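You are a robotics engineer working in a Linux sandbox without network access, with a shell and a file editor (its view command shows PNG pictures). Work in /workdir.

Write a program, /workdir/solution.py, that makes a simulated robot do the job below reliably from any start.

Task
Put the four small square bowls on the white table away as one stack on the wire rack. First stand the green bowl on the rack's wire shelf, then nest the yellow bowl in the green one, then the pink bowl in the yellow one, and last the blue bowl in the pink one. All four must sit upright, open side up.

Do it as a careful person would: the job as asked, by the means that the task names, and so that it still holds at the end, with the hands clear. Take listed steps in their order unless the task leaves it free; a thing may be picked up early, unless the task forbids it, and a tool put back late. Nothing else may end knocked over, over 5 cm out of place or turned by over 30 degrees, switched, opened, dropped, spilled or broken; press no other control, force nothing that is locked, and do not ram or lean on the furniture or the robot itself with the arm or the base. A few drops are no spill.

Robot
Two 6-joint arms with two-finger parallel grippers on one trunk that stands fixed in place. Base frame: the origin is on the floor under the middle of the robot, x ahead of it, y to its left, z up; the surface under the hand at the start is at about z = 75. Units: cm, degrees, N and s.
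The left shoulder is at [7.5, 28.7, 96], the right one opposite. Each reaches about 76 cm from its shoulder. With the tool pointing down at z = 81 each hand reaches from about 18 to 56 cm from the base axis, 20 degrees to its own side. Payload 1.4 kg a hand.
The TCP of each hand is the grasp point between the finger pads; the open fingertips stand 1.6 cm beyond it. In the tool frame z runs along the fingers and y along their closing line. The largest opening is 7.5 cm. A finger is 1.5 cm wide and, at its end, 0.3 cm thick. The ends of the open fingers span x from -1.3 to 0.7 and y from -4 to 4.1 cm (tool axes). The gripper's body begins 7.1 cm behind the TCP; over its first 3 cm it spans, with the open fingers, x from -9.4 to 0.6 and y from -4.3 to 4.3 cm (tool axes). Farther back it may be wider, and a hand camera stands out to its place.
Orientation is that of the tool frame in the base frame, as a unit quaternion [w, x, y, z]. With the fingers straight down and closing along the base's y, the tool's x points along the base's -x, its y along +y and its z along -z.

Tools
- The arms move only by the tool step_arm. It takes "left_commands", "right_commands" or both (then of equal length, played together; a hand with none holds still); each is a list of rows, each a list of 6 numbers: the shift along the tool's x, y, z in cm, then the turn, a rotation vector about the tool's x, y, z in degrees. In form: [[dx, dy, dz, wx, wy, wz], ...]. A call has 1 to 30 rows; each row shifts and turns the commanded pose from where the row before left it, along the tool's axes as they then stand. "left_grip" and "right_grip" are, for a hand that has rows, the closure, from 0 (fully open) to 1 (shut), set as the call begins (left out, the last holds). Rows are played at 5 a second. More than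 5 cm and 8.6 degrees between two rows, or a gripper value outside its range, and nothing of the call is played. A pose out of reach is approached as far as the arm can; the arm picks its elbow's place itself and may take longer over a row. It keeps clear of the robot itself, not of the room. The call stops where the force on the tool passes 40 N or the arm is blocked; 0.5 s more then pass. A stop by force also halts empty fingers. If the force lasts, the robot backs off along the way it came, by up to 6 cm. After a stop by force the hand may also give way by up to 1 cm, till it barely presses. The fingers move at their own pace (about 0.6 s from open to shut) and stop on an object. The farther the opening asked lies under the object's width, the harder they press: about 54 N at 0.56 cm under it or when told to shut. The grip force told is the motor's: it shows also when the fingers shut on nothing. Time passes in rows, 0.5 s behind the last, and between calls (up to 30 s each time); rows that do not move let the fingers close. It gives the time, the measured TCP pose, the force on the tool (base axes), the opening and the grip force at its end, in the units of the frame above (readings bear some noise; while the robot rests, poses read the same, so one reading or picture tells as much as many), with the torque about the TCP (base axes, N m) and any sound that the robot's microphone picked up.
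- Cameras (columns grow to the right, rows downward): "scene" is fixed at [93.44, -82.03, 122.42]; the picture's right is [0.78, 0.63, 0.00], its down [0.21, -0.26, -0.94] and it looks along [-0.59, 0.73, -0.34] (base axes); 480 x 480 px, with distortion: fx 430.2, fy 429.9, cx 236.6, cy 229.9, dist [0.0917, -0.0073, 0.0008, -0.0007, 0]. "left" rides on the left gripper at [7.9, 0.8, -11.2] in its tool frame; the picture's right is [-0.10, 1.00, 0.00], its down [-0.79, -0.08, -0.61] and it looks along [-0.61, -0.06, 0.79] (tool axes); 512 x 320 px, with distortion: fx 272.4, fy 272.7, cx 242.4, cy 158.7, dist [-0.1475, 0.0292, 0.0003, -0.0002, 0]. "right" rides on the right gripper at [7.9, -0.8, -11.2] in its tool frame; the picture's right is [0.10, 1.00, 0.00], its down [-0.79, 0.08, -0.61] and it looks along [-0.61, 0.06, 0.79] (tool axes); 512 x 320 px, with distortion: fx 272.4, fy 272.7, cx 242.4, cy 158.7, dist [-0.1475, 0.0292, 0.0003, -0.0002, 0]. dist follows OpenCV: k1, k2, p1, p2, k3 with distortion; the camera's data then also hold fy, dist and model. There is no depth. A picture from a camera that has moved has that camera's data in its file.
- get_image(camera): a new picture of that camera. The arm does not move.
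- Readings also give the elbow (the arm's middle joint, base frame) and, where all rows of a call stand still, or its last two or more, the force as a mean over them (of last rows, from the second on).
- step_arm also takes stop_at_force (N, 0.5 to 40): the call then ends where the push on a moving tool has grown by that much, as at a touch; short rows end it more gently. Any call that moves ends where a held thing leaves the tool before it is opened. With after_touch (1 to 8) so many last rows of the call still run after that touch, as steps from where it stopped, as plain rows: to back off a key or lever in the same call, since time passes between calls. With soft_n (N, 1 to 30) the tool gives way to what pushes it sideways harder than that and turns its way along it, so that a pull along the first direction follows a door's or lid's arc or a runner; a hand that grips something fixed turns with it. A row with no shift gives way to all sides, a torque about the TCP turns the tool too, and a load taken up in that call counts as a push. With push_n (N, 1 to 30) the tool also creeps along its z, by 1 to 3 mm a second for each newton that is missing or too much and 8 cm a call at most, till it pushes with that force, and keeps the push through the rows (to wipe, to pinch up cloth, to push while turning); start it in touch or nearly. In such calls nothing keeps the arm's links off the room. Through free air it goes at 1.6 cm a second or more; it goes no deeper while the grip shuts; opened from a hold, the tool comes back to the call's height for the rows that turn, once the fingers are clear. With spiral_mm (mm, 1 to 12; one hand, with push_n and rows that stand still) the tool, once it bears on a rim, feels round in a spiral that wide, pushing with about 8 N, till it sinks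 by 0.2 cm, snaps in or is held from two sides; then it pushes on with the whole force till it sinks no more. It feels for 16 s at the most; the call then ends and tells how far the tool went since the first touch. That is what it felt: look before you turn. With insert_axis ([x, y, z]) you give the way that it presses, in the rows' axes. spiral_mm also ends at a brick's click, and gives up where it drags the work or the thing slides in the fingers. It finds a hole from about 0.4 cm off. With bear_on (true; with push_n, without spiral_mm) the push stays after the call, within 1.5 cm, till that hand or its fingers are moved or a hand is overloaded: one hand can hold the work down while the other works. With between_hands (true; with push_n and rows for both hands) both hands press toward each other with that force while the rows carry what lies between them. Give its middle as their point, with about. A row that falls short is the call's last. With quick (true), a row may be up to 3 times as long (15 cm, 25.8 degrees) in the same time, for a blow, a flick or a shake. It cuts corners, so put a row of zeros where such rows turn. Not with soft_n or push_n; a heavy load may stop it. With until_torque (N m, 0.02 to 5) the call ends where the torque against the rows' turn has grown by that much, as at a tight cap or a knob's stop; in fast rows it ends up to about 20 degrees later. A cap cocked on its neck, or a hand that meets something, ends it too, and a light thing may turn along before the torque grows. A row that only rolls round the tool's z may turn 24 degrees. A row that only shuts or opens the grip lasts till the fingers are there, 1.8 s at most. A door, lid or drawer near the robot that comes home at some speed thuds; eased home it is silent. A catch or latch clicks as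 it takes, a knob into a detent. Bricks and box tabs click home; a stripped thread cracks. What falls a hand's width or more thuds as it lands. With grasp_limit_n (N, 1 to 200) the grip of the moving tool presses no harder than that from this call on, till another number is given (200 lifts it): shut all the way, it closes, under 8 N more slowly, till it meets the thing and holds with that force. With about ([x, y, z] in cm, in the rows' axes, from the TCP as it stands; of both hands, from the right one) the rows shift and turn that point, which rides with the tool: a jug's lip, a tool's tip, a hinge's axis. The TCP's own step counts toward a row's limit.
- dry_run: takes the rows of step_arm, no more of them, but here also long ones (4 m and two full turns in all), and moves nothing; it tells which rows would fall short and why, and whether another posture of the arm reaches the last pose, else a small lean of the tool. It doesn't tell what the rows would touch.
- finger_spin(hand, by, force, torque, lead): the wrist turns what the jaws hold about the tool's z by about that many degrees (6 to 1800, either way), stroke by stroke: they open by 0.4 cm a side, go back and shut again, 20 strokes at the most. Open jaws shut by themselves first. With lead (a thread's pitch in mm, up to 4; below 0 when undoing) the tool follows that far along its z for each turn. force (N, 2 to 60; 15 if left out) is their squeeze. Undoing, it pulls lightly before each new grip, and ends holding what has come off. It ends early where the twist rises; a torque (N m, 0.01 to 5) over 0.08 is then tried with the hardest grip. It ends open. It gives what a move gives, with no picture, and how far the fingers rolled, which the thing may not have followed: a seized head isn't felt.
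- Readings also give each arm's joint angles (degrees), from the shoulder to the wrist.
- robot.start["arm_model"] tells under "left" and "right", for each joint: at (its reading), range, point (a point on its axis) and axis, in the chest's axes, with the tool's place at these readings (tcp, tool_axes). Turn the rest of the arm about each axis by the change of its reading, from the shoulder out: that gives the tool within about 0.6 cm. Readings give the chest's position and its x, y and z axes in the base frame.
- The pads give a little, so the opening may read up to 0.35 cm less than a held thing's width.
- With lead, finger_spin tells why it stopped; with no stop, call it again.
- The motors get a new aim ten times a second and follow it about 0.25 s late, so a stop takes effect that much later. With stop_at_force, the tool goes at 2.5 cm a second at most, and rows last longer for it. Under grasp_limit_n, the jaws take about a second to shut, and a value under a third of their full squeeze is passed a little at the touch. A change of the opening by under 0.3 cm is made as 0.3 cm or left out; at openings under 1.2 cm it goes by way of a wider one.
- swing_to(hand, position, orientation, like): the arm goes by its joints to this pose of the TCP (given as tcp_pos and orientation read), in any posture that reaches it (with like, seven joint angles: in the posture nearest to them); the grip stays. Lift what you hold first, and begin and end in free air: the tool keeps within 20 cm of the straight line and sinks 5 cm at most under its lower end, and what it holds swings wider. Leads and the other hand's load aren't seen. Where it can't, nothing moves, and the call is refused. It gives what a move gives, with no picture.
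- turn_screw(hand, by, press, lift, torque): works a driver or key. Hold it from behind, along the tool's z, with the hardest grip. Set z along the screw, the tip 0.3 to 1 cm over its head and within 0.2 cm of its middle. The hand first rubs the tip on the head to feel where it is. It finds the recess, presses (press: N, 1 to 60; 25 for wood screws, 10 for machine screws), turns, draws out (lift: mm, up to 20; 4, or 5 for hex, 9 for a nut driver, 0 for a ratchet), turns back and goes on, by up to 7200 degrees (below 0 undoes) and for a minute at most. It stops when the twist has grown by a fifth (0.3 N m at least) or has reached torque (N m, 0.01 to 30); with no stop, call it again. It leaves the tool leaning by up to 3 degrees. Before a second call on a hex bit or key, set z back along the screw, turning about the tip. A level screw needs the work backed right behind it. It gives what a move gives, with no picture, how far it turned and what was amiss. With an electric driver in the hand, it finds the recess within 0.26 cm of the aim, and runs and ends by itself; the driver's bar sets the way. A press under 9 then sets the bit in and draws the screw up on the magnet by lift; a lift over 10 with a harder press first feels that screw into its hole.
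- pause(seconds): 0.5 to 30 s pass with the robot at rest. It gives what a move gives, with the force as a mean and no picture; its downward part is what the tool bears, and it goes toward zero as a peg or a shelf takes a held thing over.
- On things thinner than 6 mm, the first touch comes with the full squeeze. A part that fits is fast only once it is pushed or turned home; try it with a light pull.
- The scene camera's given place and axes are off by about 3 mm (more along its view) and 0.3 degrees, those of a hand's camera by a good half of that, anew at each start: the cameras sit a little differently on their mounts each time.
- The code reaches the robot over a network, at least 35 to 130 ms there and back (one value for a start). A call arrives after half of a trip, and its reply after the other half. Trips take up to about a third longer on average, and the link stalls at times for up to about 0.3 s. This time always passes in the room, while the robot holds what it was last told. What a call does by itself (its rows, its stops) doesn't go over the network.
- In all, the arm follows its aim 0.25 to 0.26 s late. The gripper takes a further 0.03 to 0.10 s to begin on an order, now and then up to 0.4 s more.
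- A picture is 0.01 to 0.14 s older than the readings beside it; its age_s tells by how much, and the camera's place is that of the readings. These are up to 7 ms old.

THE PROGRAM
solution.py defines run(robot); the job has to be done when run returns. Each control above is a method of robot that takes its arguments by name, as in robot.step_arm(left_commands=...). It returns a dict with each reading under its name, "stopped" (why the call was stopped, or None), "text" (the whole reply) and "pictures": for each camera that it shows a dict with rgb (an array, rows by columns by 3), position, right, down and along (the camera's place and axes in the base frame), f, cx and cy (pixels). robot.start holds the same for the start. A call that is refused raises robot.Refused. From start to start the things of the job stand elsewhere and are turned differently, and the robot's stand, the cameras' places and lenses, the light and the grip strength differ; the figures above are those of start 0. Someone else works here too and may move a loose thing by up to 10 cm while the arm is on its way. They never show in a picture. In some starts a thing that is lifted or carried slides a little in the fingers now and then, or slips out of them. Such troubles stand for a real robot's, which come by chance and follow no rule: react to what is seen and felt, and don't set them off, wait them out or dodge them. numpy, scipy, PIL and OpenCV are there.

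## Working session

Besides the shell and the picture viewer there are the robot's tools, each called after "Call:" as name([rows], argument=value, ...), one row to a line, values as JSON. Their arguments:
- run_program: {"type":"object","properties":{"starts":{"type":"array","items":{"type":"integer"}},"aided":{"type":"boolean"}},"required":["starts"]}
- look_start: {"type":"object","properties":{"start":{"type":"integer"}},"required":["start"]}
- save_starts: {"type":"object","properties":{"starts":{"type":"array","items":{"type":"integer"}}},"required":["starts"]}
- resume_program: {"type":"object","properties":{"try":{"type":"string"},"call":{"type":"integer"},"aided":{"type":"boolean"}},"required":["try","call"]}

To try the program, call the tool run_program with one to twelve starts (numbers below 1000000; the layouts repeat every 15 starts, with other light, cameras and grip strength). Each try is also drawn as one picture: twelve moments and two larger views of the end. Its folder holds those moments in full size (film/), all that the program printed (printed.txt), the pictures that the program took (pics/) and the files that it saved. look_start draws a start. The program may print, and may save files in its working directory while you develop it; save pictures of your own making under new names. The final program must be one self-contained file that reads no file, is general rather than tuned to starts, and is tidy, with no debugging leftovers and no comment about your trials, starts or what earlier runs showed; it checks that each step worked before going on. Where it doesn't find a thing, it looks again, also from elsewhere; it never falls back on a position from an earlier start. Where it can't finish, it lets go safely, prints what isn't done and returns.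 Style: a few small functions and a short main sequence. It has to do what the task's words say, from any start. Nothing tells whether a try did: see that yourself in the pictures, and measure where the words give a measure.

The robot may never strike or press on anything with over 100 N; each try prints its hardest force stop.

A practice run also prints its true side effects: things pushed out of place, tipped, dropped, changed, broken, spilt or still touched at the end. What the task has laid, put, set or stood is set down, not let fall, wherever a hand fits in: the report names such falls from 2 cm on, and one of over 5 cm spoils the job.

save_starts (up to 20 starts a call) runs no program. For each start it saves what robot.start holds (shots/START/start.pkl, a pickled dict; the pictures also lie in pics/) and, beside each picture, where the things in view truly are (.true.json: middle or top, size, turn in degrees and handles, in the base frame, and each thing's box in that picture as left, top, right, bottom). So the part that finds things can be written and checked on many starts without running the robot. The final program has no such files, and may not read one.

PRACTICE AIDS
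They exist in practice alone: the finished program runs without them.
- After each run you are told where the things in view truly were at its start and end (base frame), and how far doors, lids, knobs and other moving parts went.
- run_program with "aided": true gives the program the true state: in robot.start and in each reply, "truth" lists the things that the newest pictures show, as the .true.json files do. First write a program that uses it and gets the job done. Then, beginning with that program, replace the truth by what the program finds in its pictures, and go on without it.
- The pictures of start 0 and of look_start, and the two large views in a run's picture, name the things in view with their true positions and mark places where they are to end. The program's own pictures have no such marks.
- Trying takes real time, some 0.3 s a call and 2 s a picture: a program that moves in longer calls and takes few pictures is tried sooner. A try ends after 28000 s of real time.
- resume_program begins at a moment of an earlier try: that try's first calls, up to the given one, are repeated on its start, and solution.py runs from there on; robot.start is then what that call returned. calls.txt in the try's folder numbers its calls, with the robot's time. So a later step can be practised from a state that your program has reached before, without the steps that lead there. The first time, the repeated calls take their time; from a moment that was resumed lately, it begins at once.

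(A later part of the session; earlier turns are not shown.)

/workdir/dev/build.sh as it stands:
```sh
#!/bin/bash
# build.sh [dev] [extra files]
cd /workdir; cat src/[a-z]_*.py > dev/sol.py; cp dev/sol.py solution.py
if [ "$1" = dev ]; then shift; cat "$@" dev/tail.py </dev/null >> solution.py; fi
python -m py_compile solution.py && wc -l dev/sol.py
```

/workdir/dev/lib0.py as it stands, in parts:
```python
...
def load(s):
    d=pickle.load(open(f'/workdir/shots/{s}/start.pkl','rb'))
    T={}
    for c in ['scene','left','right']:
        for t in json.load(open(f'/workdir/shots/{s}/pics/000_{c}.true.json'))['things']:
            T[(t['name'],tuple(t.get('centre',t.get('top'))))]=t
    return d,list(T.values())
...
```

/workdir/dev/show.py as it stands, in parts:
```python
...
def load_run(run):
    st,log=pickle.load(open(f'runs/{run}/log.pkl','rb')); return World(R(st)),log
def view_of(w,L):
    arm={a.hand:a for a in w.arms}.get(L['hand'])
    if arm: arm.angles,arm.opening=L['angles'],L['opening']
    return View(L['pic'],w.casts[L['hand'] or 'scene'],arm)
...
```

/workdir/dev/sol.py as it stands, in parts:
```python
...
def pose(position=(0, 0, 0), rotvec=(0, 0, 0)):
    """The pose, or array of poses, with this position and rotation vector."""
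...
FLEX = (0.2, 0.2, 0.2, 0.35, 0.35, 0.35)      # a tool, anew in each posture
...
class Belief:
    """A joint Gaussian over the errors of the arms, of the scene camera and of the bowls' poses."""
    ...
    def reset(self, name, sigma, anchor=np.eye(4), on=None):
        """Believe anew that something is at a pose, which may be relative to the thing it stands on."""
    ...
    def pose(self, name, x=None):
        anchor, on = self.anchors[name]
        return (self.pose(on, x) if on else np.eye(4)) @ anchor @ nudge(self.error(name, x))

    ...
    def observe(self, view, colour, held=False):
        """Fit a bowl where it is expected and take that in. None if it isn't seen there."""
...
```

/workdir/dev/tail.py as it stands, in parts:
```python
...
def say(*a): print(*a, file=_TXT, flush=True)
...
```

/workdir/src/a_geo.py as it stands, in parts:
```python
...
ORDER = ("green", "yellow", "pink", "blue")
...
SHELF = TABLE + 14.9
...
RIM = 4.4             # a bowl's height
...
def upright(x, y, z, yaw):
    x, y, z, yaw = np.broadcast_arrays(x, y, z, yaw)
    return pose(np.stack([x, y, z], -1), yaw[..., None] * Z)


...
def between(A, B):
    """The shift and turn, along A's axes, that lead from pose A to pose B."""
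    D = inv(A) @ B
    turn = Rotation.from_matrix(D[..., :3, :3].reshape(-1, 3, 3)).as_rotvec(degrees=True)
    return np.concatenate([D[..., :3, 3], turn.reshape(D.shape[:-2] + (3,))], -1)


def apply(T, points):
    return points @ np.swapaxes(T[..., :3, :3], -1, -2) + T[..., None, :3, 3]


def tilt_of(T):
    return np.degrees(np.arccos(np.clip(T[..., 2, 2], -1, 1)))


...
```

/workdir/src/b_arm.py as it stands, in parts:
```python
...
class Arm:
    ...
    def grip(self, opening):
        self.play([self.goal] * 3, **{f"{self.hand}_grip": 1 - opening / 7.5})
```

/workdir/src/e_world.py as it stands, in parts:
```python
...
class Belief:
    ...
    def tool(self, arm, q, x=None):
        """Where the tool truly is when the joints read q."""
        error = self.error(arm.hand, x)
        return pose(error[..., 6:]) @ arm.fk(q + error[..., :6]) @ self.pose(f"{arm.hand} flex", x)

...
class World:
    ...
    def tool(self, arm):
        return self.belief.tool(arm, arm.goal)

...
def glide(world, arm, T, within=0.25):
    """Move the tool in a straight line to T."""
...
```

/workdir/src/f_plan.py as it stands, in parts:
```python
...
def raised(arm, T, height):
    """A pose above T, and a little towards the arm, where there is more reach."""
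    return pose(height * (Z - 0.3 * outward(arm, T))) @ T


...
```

```bash
cd /workdir && python dev/show.py 012_start7 7 && cp dev/z.png dev/z1.png && python dev/show.py 012_start7 m 7 && python - <<'EOF'
from PIL import Image
a=Image.open('/workdir/dev/z1.png'); b=Image.open('/workdir/dev/z.png'); a.paste(b.crop((0,0,608,416)),(608,0)); a.save('/workdir/dev/z.png')
EOF
cat > dev/inject.py <<'EOF'


# ================================================================ development: injected faults
import random as _random
_F = {'done': set()}
def _plan(world):
    if 'rng' not in _F:
        _F['rng'] = _random.Random(int(world.robot.start['pictures']['scene']['rgb'].sum()))
        kinds = ['drop_lift', 'drop_way', 'askew', 'off']; _F['rng'].shuffle(kinds)
        _F['plan'] = dict(zip(ORDER, [_F['rng'].choice(['drop_lift', 'drop_way'])] + kinds[:3])); print(_F['plan'])
    return _F['plan'].get(world.held) if world.held not in _F['done'] else None
_lift = lift
def lift(world, arm):
    _lift(world, arm); kind = _plan(world)
    if kind in ('drop_lift', 'drop_way'):
        _F['done'].add(world.held); say('INJECT', kind, world.held)
        if kind == 'drop_way': glide(world, arm, raised(arm, world.tool(arm), 8), within=9)
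        arm.grip(0.6); arm.grip(0)
_release_pose = release_pose
def release_pose(world, arm, goal, nesting=False):
    kind = _plan(world) if nesting else None
    if kind == 'askew': goal = goal @ upright(0, 0, 1.0, 42)
    if kind == 'off': goal = goal @ upright(1.8, 1.2, 1.0, 10)
    return _release_pose(world, arm, goal, nesting)
_nest = nest
def nest(world, arm):
    held = world.held; say('INJECT', _plan(world), held); _nest(world, arm); _F['done'].add(held)
EOF
dev/build.sh dev dev/inject.py
```

```text
1102 dev/sol.py
```

View /workdir/dev/z.png

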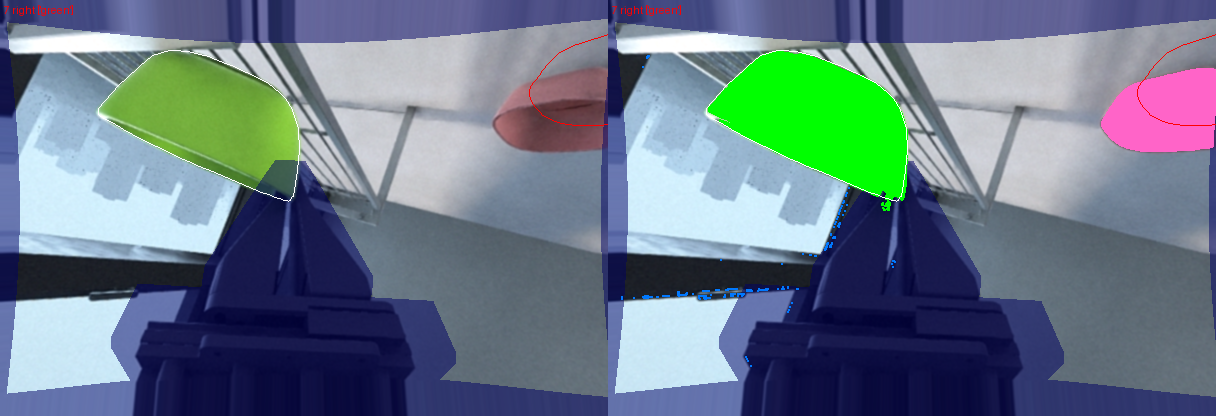

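Call:
run_program(starts=[53,54,57,59], aided=true)

```text
start 53: the program ran to its end; ended at 1037 s after 429 calls; force stops 0; side effects: none; picture: runs/014_start53/film.png
truly, at the start (base frame, cm): square bowl middle [71.5, -43.8, 77.2], turned -96.0 degrees; wire rack top [68.1, -8.9, 89.9], turned -90.0 degrees; square bowl middle [28.0, -7.3, 77.2], turned 75.0 degrees; square bowl middle [43.4, 3.0, 77.2], turned 73.0 degrees; yellow bowl top [28.0, -7.3, 75.4], turned 75.0 degrees; square bowl middle [44.9, -21.7, 77.2], turned 167.0 degrees; pink bowl top [43.4, 3.0, 75.4], turned 73.0 degrees; wire rack middle [68.3, -9.3, 83.5], turned -90.0 degrees
truly, at the end (base frame, cm): square bowl middle [70.2, -11.6, 92.1], turned -82.0 degrees; wire rack top [68.1, -8.9, 89.9], turned -90.0 degrees; square bowl middle [70.2, -11.6, 93.1], turned 8.0 degrees; green bowl top [70.2, -11.6, 90.3], turned -82.0 degrees; square bowl middle [70.2, -11.6, 94.0], turned 8.0 degrees; yellow bowl top [70.2, -11.6, 91.3], turned 8.0 degrees; square bowl middle [70.2, -11.6, 95.7], turned -156.0 degrees; pink bowl top [70.2, -11.6, 92.3], turned 8.0 degrees
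{'green': 'drop_lift', 'yellow': 'off', 'pink': 'drop_way', 'blue': 'askew'}
Not put away: blue, because the blue bowl could not be put in its place: the pink bowl is nowhere to be seen.
looks 157 cpu 173 t 1037.3 ['pick: the green bowl is not in the hand', 'pick: the pink bowl is not in the hand', 'let_go: the right arm cannot reach that far', 'nest: the right arm cannot reach that far', 'nest: the place is out of reach with the bowl held like this', 'locate: the pink bowl is nowhere to be seen', 'survey: the pink bowl is nowhere to be seen'] 13

start 54: the program ran to its end; ended at 625 s after 261 calls; force stops 0; side effects: none; picture: runs/014_start54/film.png
truly, at the start (base frame, cm): square bowl middle [20.4, -73.6, 77.2], turned -78.0 degrees; wire rack top [44.6, -51.7, 89.9], turned -135.0 degrees; square bowl middle [20.1, -22.6, 77.2], turned -63.0 degrees; green bowl top [20.4, -73.6, 75.4], turned -78.0 degrees; square bowl middle [40.7, -25.5, 77.2], turned 112.0 degrees; square bowl middle [17.3, -47.2, 77.2], turned -17.0 degrees; pink bowl top [40.7, -25.5, 75.4], turned 112.0 degrees; wire rack middle [44.5, -52.1, 83.5], turned -135.0 degrees
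truly, at the end (base frame, cm): square bowl middle [44.2, -51.9, 92.1], turned -33.0 degrees; wire rack top [44.6, -51.7, 89.9], turned -135.0 degrees; square bowl middle [44.2, -52.0, 93.1], turned 147.0 degrees; green bowl top [44.2, -51.9, 90.3], turned -33.0 degrees; square bowl middle [31.3, -25.7, 77.2], turned 109.0 degrees; square bowl middle [17.3, -47.2, 77.2], turned -17.0 degrees; pink bowl top [31.3, -25.7, 75.4], turned 109.0 degrees; wire rack middle [44.5, -52.1, 83.5], turned -135.0 degrees
{'green': 'drop_lift', 'yellow': 'drop_way', 'pink': 'askew', 'blue': 'off'}
Not put away: pink, blue, because the pink bowl could not be put in its place: the place is out of reach with the bowl held like this.
looks 73 cpu 174 t 624.7 ['pick: the green bowl is not in the hand', 'pick: the yellow bowl is not in the hand', 'nest: the place is out of reach with the bowl held like this'] 8

start 57: the program ran to its end; ended at 441 s after 200 calls; force stops 0; side effects: none; picture: runs/014_start57/film.png
truly, at the start (base frame, cm): square bowl middle [57.4, -11.2, 77.2], turned -39.0 degrees; wire rack top [68.1, 19.4, 89.9], turned -90.0 degrees; square bowl middle [30.7, 13.1, 77.2], turned 169.0 degrees; green bowl top [57.4, -11.2, 75.4], turned -39.0 degrees; square bowl middle [48.0, 24.7, 77.2], turned 19.0 degrees; yellow bowl top [30.7, 13.1, 75.4], turned 169.0 degrees; square bowl middle [50.0, 4.6, 77.2], turned 118.0 degrees; pink bowl top [48.0, 24.7, 75.4], turned 19.0 degrees; wire rack middle [68.3, 19.0, 83.5], turned -90.0 degrees
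truly, at the end (base frame, cm): square bowl middle [70.4, 20.8, 92.1], turned -58.0 degrees; wire rack top [68.1, 19.4, 89.9], turned -90.0 degrees; square bowl middle [70.4, 20.8, 93.1], turned -148.0 degrees; green bowl top [70.4, 20.8, 90.3], turned -58.0 degrees; square bowl middle [70.4, 20.8, 94.0], turned -58.0 degrees; yellow bowl top [70.4, 20.8, 91.3], turned -148.0 degrees; square bowl middle [70.4, 20.7, 95.8], turned 144.0 degrees; pink bowl top [70.4, 20.8, 92.3], turned -58.0 degrees
{'green': 'drop_way', 'yellow': 'askew', 'pink': 'drop_lift', 'blue': 'off'}
looks 57 cpu 110 t 440.8 ['pick: the green bowl is not in the hand', 'nest: the stack has moved', 'pick: the pink bowl is not in the hand'] 3

start 59: the program ran to its end; ended at 401 s after 181 calls; force stops 0; side effects: none; picture: runs/014_start59/film.png
truly, at the start (base frame, cm): square bowl middle [56.8, -40.0, 77.2], turned -178.0 degrees; wire rack top [68.1, -9.1, 89.9], turned -90.0 degrees; square bowl middle [32.0, -4.0, 77.2], turned 47.0 degrees; green bowl top [56.8, -40.0, 75.4], turned -178.0 degrees; square bowl middle [50.5, 4.5, 77.2], turned -112.0 degrees; yellow bowl top [32.0, -4.0, 75.4], turned 47.0 degrees; square bowl middle [50.3, -16.4, 77.2], turned 76.0 degrees; pink bowl top [50.5, 4.5, 75.4], turned -112.0 degrees
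truly, at the end (base frame, cm): square bowl middle [67.2, -10.5, 92.1], turned -107.0 degrees; square bowl middle [67.2, -10.5, 93.1], turned -17.0 degrees; square bowl middle [67.2, -10.5, 94.0], turned -107.0 degrees; square bowl middle [67.2, -10.5, 95.7], turned 96.0 degrees
{'green': 'drop_way', 'yellow': 'drop_lift', 'pink': 'drop_way', 'blue': 'askew'}
looks 53 cpu 110 t 400.6 ['pick: the green bowl is not in the hand', 'pick: the yellow bowl is not in the hand', 'pick: the pink bowl is not in the hand'] 3
```

```bash
cd /workdir; grep -E "INJECT|TROUBLE|<< in_place|^       truth" runs/014_start57/log.txt | cut -c1-220 | uniq | tail -42; grep -E "^LOOK" runs/014_start57/log.txt | tail -3 | cut -c1-100;  grep -n -A14 "^LOOK 56" runs/014_start57/log.txt | cut -c1-200; python dev/show.py 014_start57 54 55 56
```

```text
INJECT askew yellow
       truth [([67.7, 22.0, 92.1], -62.0, 0), ([66.8, 21.8, 98.7], -17.0, 6)]
       truth [([67.7, 22.0, 92.1], -62.0, 0), ([67.1, 22.1, 96.3], -18.0, 5)]
       truth [([67.7, 22.0, 92.1], -62.0, 0), ([67.7, 22.0, 94.4], -17.0, 1)]
<< in_place (np.False_, [0.17, 0.05, 2.16], 6.3) cpu 0.0
       truth [([67.7, 22.0, 92.1], -62.0, 0), ([67.7, 22.0, 94.4], -17.0, 1)]
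       truth [([70.2, 19.9, 92.1], -37.0, 0), ([66.4, 22.4, 98.4], -13.0, 5)]
INJECT None yellow
       truth [([70.2, 19.9, 92.1], -37.0, 0), ([66.2, 21.5, 98.0], -21.0, 1)]
       truth [([70.2, 19.9, 92.1], -37.0, 0), ([65.4, 15.1, 99.0], -21.0, 1)]
!! TROUBLE in nest the stack has moved
       truth [([70.2, 19.9, 92.1], -37.0, 0), ([39.5, 13.3, 82.0], -117.0, 1)]
       truth [([70.2, 19.9, 92.1], -37.0, 0)]
<< in_place (np.False_, [-23.22, 19.62, -14.9], 0.1) cpu 0.0
       truth [([70.2, 19.9, 92.1], -37.0, 0)]
       truth [([70.2, 19.9, 92.1], -37.0, 0), ([39.5, 13.5, 81.4], -117.0, 1)]
INJECT None yellow
       truth [([70.2, 19.9, 92.1], -37.0, 0), ([68.8, 19.8, 97.9], -125.0, 1)]
       truth [([70.2, 19.9, 92.1], -37.0, 0), ([69.4, 20.0, 95.6], -125.0, 1)]
       truth [([70.1, 19.9, 92.1], -36.0, 0), ([70.1, 19.9, 93.1], -126.0, 0)]
<< in_place (np.True_, [-0.01, -0.29, 0.89], 1.8) cpu 0.0
<< in_place (np.False_, [-7.88, 22.12, -15.31], 0.1) cpu 0.0
       truth [([70.1, 19.9, 92.1], -36.0, 0), ([70.1, 19.9, 93.1], -126.0, 0)]
INJECT drop_lift pink
!! TROUBLE in pick the pink bowl is not in the hand
       truth [([70.1, 19.9, 92.1], -36.0, 0), ([70.1, 19.9, 93.1], -126.0, 0)]
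<< in_place (np.False_, [-10.33, 23.5, -15.1], 0.0) cpu 0.0
       truth [([70.1, 19.9, 92.1], -36.0, 0), ([70.1, 19.9, 93.1], -126.0, 0)]
       truth [([70.1, 19.9, 92.1], -36.0, 0), ([70.1, 19.9, 93.1], -126.0, 0), ([44.2, 24.2, 81.5], 8.0, 1)]
INJECT None pink
       truth [([70.1, 19.9, 92.1], -36.0, 0), ([70.1, 19.9, 93.1], -126.0, 0), ([68.8, 19.9, 98.4], -35.0, 2)]
       truth [([70.1, 19.9, 92.1], -36.0, 0), ([70.1, 19.9, 93.1], -126.0, 0), ([70.0, 20.0, 96.7], -37.0, 1)]
       truth [([70.0, 19.6, 92.1], -39.0, 0), ([70.0, 19.6, 93.1], -129.0, 0), ([70.0, 19.5, 94.2], -39.0, 2)]
<< in_place (np.True_, [-0.27, 0.15, 1.16], 2.9) cpu 0.0
<< in_place (np.False_, [-22.87, 9.66, -17.48], 0.5) cpu 0.0
       truth [([70.0, 19.6, 92.1], -39.0, 0), ([70.0, 19.6, 93.1], -129.0, 0), ([70.0, 19.5, 94.2], -39.0, 2)]
       truth [([70.0, 19.6, 92.1], -39.0, 0), ([70.0, 19.6, 93.1], -129.0, 0), ([70.0, 19.5, 94.2], -39.0, 2), ([48.5, 5.3, 81.3], 117.0, 1)]
INJECT off blue
       truth [([70.0, 19.6, 92.1], -39.0, 0), ([70.0, 19.6, 93.1], -129.0, 0), ([70.0, 19.5, 94.2], -39.0, 2), ([68.7, 21.9, 99.7], 156.0, 1)]
       truth [([70.5, 19.5, 92.1], -41.0, 1), ([70.5, 19.5, 93.1], -131.0, 1), ([70.5, 19.5, 94.1], -41.0, 2), ([69.9, 22.0, 98.4], 157.0, 1)]
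       truth [([70.4, 20.8, 92.1], -58.0, 0), ([70.4, 20.8, 93.1], -148.0, 0), ([70.4, 20.8, 94.0], -58.0, 0), ([70.4, 20.7, 95.8], 144.0, 5)]
<< in_place (np.True_, [0.27, -0.37, 1.48], 4.9) cpu 0.0
LOOK 54 call 184 left ['blue', 'green', 'pink'] cpu 0.1 cal [-0.    0.18  0.1   0.93  0.22  2.64  0.
LOOK 55 call 190 left ['blue', 'green', 'pink'] cpu 0.1 cal [-0.    0.19  0.08  0.93  0.23  2.65  0.
LOOK 56 call 197 left ['blue', 'green', 'pink'] cpu 0.2 cal [-0.    0.19  0.08  0.93  0.23  2.65  0.
710:LOOK 56 call 197 left ['blue', 'green', 'pink'] cpu 0.2 cal [-0.    0.19  0.08  0.93  0.23  2.65  0.56 -0.35  0.16] [ 0.07 -0.09  0.09  0.07  0.03 -0.12]
711-       green (70.38 20.17 89.92 yaw 48.8 tilt 0.8) err [-0.03 -0.66  0.02] yaw 16.8 truetilt 0 z [89.9, 94.3] 
712-       pink (70.42 19.84 91.85 yaw 51.6 tilt 2.6) err [-0.01 -0.86  0.05] yaw 19.6 truetilt 0 z [91.8, 96.2] 
713-       blue (70.86 19.89 93.34 yaw 52.9 tilt 4.9) err [ 0.47 -0.62 -0.27] yaw -1.1 truetilt 5 z [93.2, 98.5] 
714-       truth [([70.4, 20.8, 92.1], -58.0, 0), ([70.4, 20.8, 93.1], -148.0, 0), ([70.4, 20.8, 94.0], -58.0, 0), ([70.4, 20.7, 95.8], 144.0, 5)]
715->> in_place blue
716-<< in_place (np.True_, [0.27, -0.37, 1.48], 4.9) cpu 0.0
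717->> in_place blue
718-<< in_place (np.True_, [0.27, -0.37, 1.48], 4.9) cpu 0.0
719->> in_place blue
720-<< in_place (np.True_, [0.27, -0.37, 1.48], 4.9) cpu 0.0
721->> free_hands
722-   call 198 left 3 rows t 434.1 tcp [63.29, 17.79, 102.12] F [3.9, -0.7, 0.7] w 3.05 0.1  
723-   call 199 right 3 rows t 435.3 tcp [23.91, -47.99, 102.37] F [-0.1, 0.4, 0.8] w 3.05 0.1  
724-   call 200 left 24 rows t 440.8 tcp [24.06, 47.89, 102.08] F [2.9, 1.3, 1.5] w 3.05 0.0  
```

View /workdir/dev/z.png

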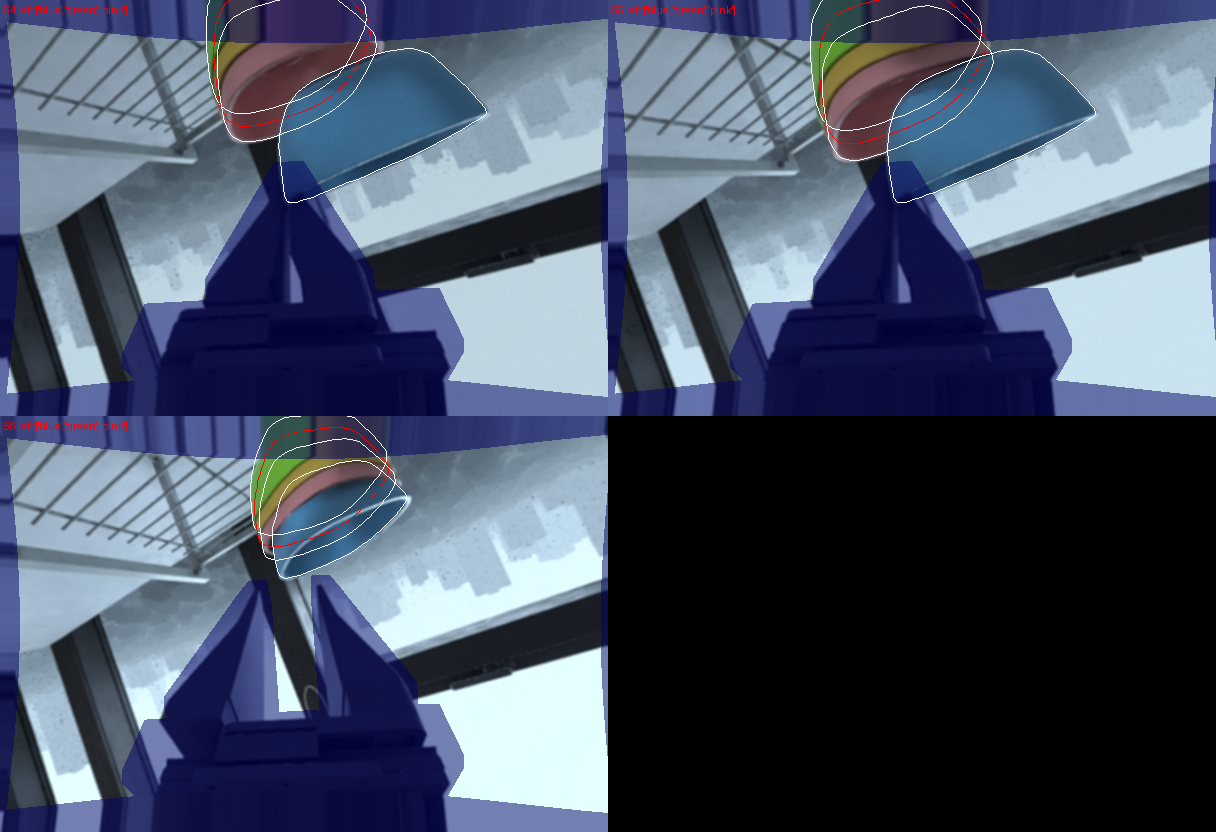

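View /workdir/runs/014_start57/film.png

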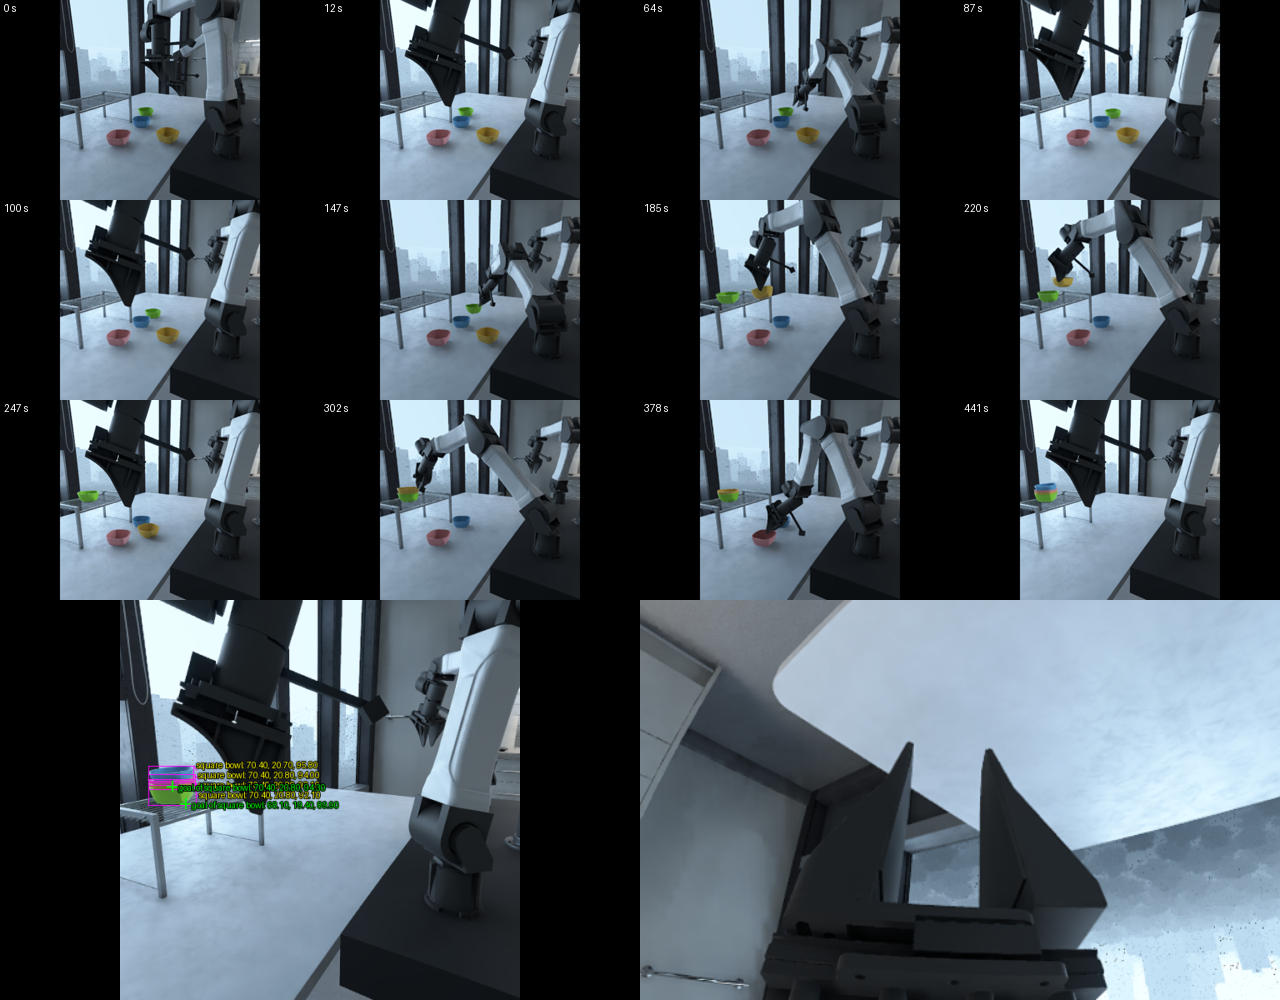

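```bash
cd /workdir && cat > dev/seat.py <<'EOF'
import sys,glob; sys.path.insert(0,'dev')
from show import *
np.set_printoptions(precision=2,suppress=True,linewidth=220)
rows=[]
for d in sorted(sum([glob.glob(f'runs/{a}_start*') for a in sys.argv[1:]],[])):
    try: st,log=pickle.load(open(d+'/log.pkl','rb'))
    except Exception: continue
    for i,(A,B) in enumerate(zip(log,log[1:])):
        c=A['held']
        if c and not B['held'] and A['stack'] and A['poses'][c][2,3]>89 and c in B['seen'] and B['truth']:
            P,Q=B['poses'][c],B['poses'][A['stack'][-1]]; T=sorted([t for t in B['truth'] if t['name']=='square bowl' and t['centre'][2]>91],key=lambda t:t['centre'][2])
            n=len(A['stack']); e=between(Q,P); rim=apply(P,(RIM*Z)[None])[0,2]
            rows.append((e[2],rim-RIM-SHELF-.97*n,(e[5]+45)%90-45,tilt_of(P),T[-1]['centre'][2]-92.1-.97*n))
            if abs(rows[-1][0]-1)>.22 or abs(rows[-1][1])>.25 or rows[-1][-1]>.15: print(d[5:],i+1,c,np.array(rows[-1]))
R=np.array(rows); ok=R[:,-1]<.15; print(ok.sum(),'mean',R[ok].mean(0),'sd',R[ok].std(0),'min',R[ok].min(0),'max',R[ok].max(0))
EOF
python dev/seat.py 012 013 014
```

```text
012_start28 14 yellow [ 0.92  0.07 -0.89  2.94  0.23]
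012_start28 20 pink [ 1.08  0.19 -0.82  3.89  0.26]
012_start28 26 blue [0.92 0.16 0.43 2.43 0.19]
012_start48 22 pink [ 1.18  0.32  0.99  0.78 -0.04]
012_start48 28 blue [ 0.77  0.03 -0.56  1.24 -0.01]
012_start51 31 blue [ 0.75 -0.1   0.51  2.53 -0.01]
013_start51 33 blue [ 0.7   0.05  0.54  1.07 -0.01]
013_start55 25 pink [ 0.81 -0.25 -0.08  0.9  -0.04]
014_start53 40 blue [ 2.67  1.74  0.41 11.37  1.49]
014_start53 45 blue [ 1.83  1.01 -0.14  3.18  0.69]
014_start54 28 yellow [ 1.23  0.21 -2.15  0.75  0.03]
014_start57 22 yellow [2.16 1.22 0.23 6.29 1.33]
014_start57 50 pink [ 1.16 -0.01  1.74  2.92  0.16]
014_start57 56 blue [1.48 0.51 1.41 4.86 0.79]
014_start59 46 blue [ 2.2   1.33 -0.02  2.16  1.29]
014_start59 52 blue [1.65 0.79 2.33 0.78 0.69]
51 mean [ 0.97  0.02 -0.37  1.3   0.01] sd [0.12 0.11 0.91 0.67 0.03] min [ 0.7  -0.25 -3.79  0.24 -0.04] max [1.23 0.32 1.   3.12 0.09]
```

```bash
cd /workdir && cat > dev/stuck.py <<'EOF'
import sys; sys.path.insert(0,'dev')
from show import *
import sol
np.set_printoptions(precision=2,suppress=True,linewidth=220)
def yw(P): return np.degrees(np.arctan2(P[1,0]-P[0,1],P[0,0]+P[1,1]))
for a in sys.argv[1:]:
    run,i=a.split(':'); w,log=load_run(run); L=log[int(i)]; v=view_of(w,L); w.stack=L['stack']; c=ORDER[len(w.stack)]
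    T=sorted([t for t in L['truth'] if t['name']=='square bowl' and t['centre'][2]>91],key=lambda t:t['centre'][2])
    print(a,c,'true dz %.2f rel yaw %.0f tilt %d'%(T[-1]['centre'][2]-92.1-.97*len(w.stack),(T[-1]['yaw']-T[0]['yaw']+45)%90-45,T[-1]['tilt']))
    for g in [None,0,30,60]:
        b=Belief(); b.__dict__=copy.deepcopy(L['before'])
        if v.arm: b.reset(f'{v.arm.hand} flex',FLEX)
        if g is not None: b.reset(c,(0.6,0.6,1,6,6,20),upright(0,0,1.5,g),on=w.stack[-1])
        v.why=(); f=b.observe(v,c); P=b.pose(c)
        print('   ',g,bool(f),np.array(v.why),'cost',f and round(f.cost,2),'yaw err %.0f'%((yw(P)-T[-1]['yaw']+45)%90-45),'dz %.2f'%(apply(P,(RIM*Z)[None])[0,2]-RIM-SHELF-.97*len(w.stack)),'tilt %.1f'%tilt_of(P))
EOF
python dev/stuck.py 014_start53:40 014_start53:45 014_start57:22 014_start57:56 014_start59:46 014_start59:52 012_start48:22 013_start51:33 014_start54:28; grep -A75 "^LOOK 46" runs/014_start59/log.txt | grep -E "LOOK|blue|truth|choose" | cut -c1-230
```

```text
014_start53:40 blue true dz 1.49 rel yaw 43 tilt 7
    None True [38.    1.    0.    0.95  0.18  0.06  6.85] cost 0.33 yaw err -39 dz 1.53 tilt 10.4
    0 True [38.    1.    0.    0.94  0.18  0.05  3.55] cost 0.19 yaw err -28 dz 1.70 tilt 8.2
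    30 True [38.    1.    0.    0.94  0.18  0.07  2.86] cost 0.19 yaw err -2 dz 1.59 tilt 5.0
    60 True [38.    1.    0.    0.94  0.18  0.08  2.76] cost 0.19 yaw err 10 dz 1.69 tilt 2.1
014_start53:45 blue true dz 0.69 rel yaw 16 tilt 1
    None True [42.    0.9   0.    0.72  0.42  0.49 13.76] cost 1.04 yaw err -27 dz 2.23 tilt 8.3
    0 True [42.    0.98  0.    0.75  0.47  0.23  0.95] cost 0.27 yaw err -40 dz 0.88 tilt 2.8
    30 True [42.    1.    0.    0.75  0.48  0.1   0.23] cost 0.11 yaw err 7 dz 0.75 tilt 0.8
    60 True [42.    1.    0.    0.76  0.47  0.14  0.91] cost 0.17 yaw err 21 dz 0.56 tilt 1.9
014_start57:22 yellow true dz 1.33 rel yaw -45 tilt 1
    None True [190.     0.6    0.     0.98   0.29   1.33   3.  ] cost 1.45 yaw err -41 dz 1.11 tilt 6.4
    0 True [190.     0.97   0.     0.99   0.47   0.4    4.25] cost 0.57 yaw err -5 dz 1.18 tilt 3.3
    30 True [190.     0.97   0.     0.99   0.47   0.27   1.05] cost 0.31 yaw err -1 dz 1.15 tilt 3.6
    60 True [190.     0.97   0.     0.99   0.47   0.27   1.38] cost 0.33 yaw err 0 dz 1.14 tilt 3.7
014_start57:56 blue true dz 0.79 rel yaw 22 tilt 5
    None True [173.     0.91   0.     0.86   0.4    0.37   2.1 ] cost 0.46 yaw err 3 dz 0.62 tilt 4.5
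    0 True [173.     0.91   0.     0.86   0.4    0.36   1.08] cost 0.41 yaw err 1 dz 0.64 tilt 4.6
    30 True [173.     0.93   0.     0.87   0.41   0.41   3.16] cost 0.54 yaw err 6 dz 0.66 tilt 4.4
    60 True [173.     0.92   0.     0.86   0.41   0.37   2.53] cost 0.47 yaw err -2 dz 0.63 tilt 4.8
014_start59:46 blue true dz 1.29 rel yaw 38 tilt 1
    None True [178.     0.94   0.     0.89   0.45   0.35   3.05] cost 0.47 yaw err -37 dz 1.36 tilt 2.2
    0 True [178.     0.92   0.     0.88   0.44   0.33   1.24] cost 0.38 yaw err -27 dz 1.40 tilt 1.9
    30 True [178.     0.94   0.     0.89   0.45   0.29   0.7 ] cost 0.31 yaw err -8 dz 1.40 tilt 1.5
    60 True [178.     0.93   0.     0.89   0.44   0.31   1.04] cost 0.35 yaw err 13 dz 1.37 tilt 1.5
014_start59:52 blue true dz 0.69 rel yaw 23 tilt 1
    None True [200.     0.98   0.     0.93   0.45   0.44   4.17] cost 0.6 yaw err -18 dz 0.83 tilt 0.8
    0 True [200.     0.97   0.     0.93   0.46   0.28   1.24] cost 0.33 yaw err -4 dz 0.78 tilt 1.7
    30 True [200.     0.97   0.     0.93   0.46   0.27   0.33] cost 0.29 yaw err -1 dz 0.77 tilt 1.9
    60 True [200.     0.97   0.     0.93   0.46   0.3    2.87] cost 0.42 yaw err 4 dz 0.76 tilt 2.5
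012_start48:22 pink true dz -0.04 rel yaw 0 tilt 0
    None True [166.     0.98   0.     0.99   0.42   0.16   0.4 ] cost 0.17 yaw err -1 dz 0.34 tilt 0.8
    0 True [166.     0.98   0.     0.99   0.42   0.15   0.2 ] cost 0.16 yaw err -0 dz 0.36 tilt 0.8
    30 True [166.     0.98   0.     0.99   0.42   0.15   1.88] cost 0.23 yaw err 1 dz 0.35 tilt 0.8
    60 True [166.     0.98   0.     0.99   0.42   0.16   2.48] cost 0.26 yaw err -2 dz 0.39 tilt 0.7
013_start51:33 blue true dz -0.01 rel yaw 0 tilt 0
    None True [132.     0.93   0.     0.83   0.32   0.26   0.42] cost 0.28 yaw err -4 dz 0.06 tilt 1.1
    0 True [132.     0.93   0.     0.83   0.32   0.26   0.75] cost 0.29 yaw err -3 dz 0.08 tilt 1.1
    30 True [132.     0.94   0.     0.82   0.33   0.3    1.82] cost 0.37 yaw err 8 dz 0.14 tilt 1.6
    60 True [132.     0.95   0.     0.83   0.32   0.3    2.16] cost 0.39 yaw err -10 dz 0.12 tilt 0.9
014_start54:28 yellow true dz 0.03 rel yaw 0 tilt 1
    None True [169.     1.     0.     1.     0.44   0.12   0.56] cost 0.15 yaw err -2 dz 0.13 tilt 0.8
    0 True [169.     1.     0.     1.     0.44   0.12   0.36] cost 0.14 yaw err -3 dz 0.17 tilt 0.8
    30 True [169.     1.     0.     1.     0.44   0.12   2.87] cost 0.24 yaw err -2 dz 0.17 tilt 0.8
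    60 True [169.     1.     0.     1.     0.44   0.12   2.15] cost 0.21 yaw err -3 dz 0.17 tilt 0.8
LOOK 46 call 156 right ['blue', 'green', 'pink'] cpu 0.1 cal [ 0.49 -0.11  0.36  1.82  1.13 -0.39  0.24 -0.32  0.23] [ 0.1  -0.02  0.1   0.    0.05  0.04]
       blue (67.52 -10.25 94.15 yaw 73.1 tilt 2.2) err [-0.3   0.13  0.05] yaw -36.9 truetilt 1 z [94.0, 98.7] 
       truth [([67.8, -10.3, 92.1], -108.0, 0), ([67.8, -10.3, 93.1], -18.0, 0), ([67.8, -10.3, 94.0], -108.0, 0), ([67.8, -10.3, 96.3], 110.0, 1)]
>> in_place blue
>> choose blue
<< choose ('right', (array([ 1., 55.]), np.int64(1)), False) cpu 2.6
>> pick right blue
        obs blue ok [227.     0.9    0.     0.92   0.5    0.78   4.1 ]
LOOK 47 call 158 right ['blue', 'green', 'pink'] cpu 0.2 cal [ 0.48 -0.12  0.36  1.83  1.1  -0.41  0.23 -0.32  0.23] [-0.11 -0.23 -0.12  0.09  0.14 -0.11]
       blue (67.27 -10.31 94.38 yaw 72.6 tilt 2.1) err [-0.56  0.06  0.28] yaw -37.4 truetilt 1 z [94.0, 98.7] 
       truth [([67.8, -10.3, 92.1], -108.0, 0), ([67.8, -10.3, 93.1], -18.0, 0), ([67.8, -10.3, 94.0], -108.0, 0), ([67.8, -10.3, 96.3], 110.0, 1)]
        obs blue ok [191.     0.93   0.     0.9    0.32   0.42   2.03]
LOOK 48 call 164 right ['blue', 'green', 'pink'] cpu 0.2 cal [ 0.48 -0.13  0.37  1.83  1.11 -0.4   0.23 -0.32  0.23] [-0.01 -0.1  -0.09 -0.    0.16  0.02]
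       blue (67.21 -10.27 94.33 yaw 72.8 tilt 1.9) err [-0.64  0.08  0.23] yaw -37.2 truetilt 1 z [94.0, 98.7] 
       truth [([67.8, -10.3, 92.1], -108.0, 0), ([67.8, -10.3, 93.1], -18.0, 0), ([67.8, -10.3, 94.0], -108.0, 0), ([67.8, -10.3, 96.3], 110.0, 1)]
        obs blue ok [283.     0.71   0.     0.93   0.36   1.06   4.05]
LOOK 49 call 167 right ['blue', 'pink'] cpu 0.1 cal [ 0.48 -0.13  0.39  1.82  1.11 -0.4   0.23 -0.32  0.23] [ 0.27 -0.3   0.07  0.16  0.09 -0.11]
       blue (65.69 -10.71 97.95 yaw 72.6 tilt 2.5) err [-0.42 -0.    0.35] yaw -36.4 truetilt 2 z [97.4, 102.2] inhand [ 0.13 -0.05  0.11  1.65  0.97 -2.83]
       truth [([67.2, -10.5, 92.1], -106.0, 0), ([67.2, -10.5, 93.1], -16.0, 0), ([67.2, -10.5, 94.0], -106.0, 0), ([66.2, -10.7, 99.8], 109.0, 2)]
INJECT None blue
        obs blue ok [279.     0.72   0.     0.93   0.36   0.95   0.6 ]
LOOK 50 call 169 right ['blue', 'pink'] cpu 0.1 cal [ 0.48 -0.13  0.4   1.82  1.11 -0.4   0.24 -0.31  0.23] [ 0.27 -0.27  0.07  0.16  0.07 -0.08]
       blue (65.84 -10.60 97.57 yaw 70.8 tilt 1.4) err [-0.5   0.1   0.27] yaw -37.2 truetilt 1 z [97.2, 101.8] inhand [ 0.14 -0.06  0.13  1.61  0.99 -3.19]
       truth [([67.2, -10.5, 92.1], -106.0, 0), ([67.2, -10.5, 93.1], -16.0, 0), ([67.2, -10.5, 94.0], -106.0, 0), ([66.4, -10.7, 99.5], 108.0, 1)]
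        obs blue ok [298.     0.67   0.     0.92   0.36   1.19   0.66]
LOOK 51 call 172 right ['blue', 'pink'] cpu 0.1 cal [ 0.48 -0.14  0.4   1.82  1.1  -0.4   0.24 -0.31  0.23] [ 0.1  -0.19  0.06  0.1   0.01 -0.07]
       blue (66.65 -10.17 96.09 yaw 71.8 tilt 0.5) err [-0.55  0.21  0.29] yaw -37.2 truetilt 2 z [95.6, 100.4] inhand [ 0.18 -0.07  0.15  1.56  1.48 -3.42]
       truth [([67.2, -10.5, 92.1], -106.0, 0), ([67.2, -10.5, 93.1], -16.0, 0), ([67.2, -10.5, 94.0], -106.0, 0), ([67.2, -10.4, 98.0], 109.0, 2)]
        obs blue ok [200.     0.98   0.     0.93   0.45   0.44   4.17]
LOOK 52 call 178 right ['blue', 'green'] cpu 0.1 cal [ 0.48 -0.14  0.4   1.82  1.11 -0.4   0.24 -0.31  0.23] [ 0.05  0.    0.06 -0.01  0.03  0.05]
```

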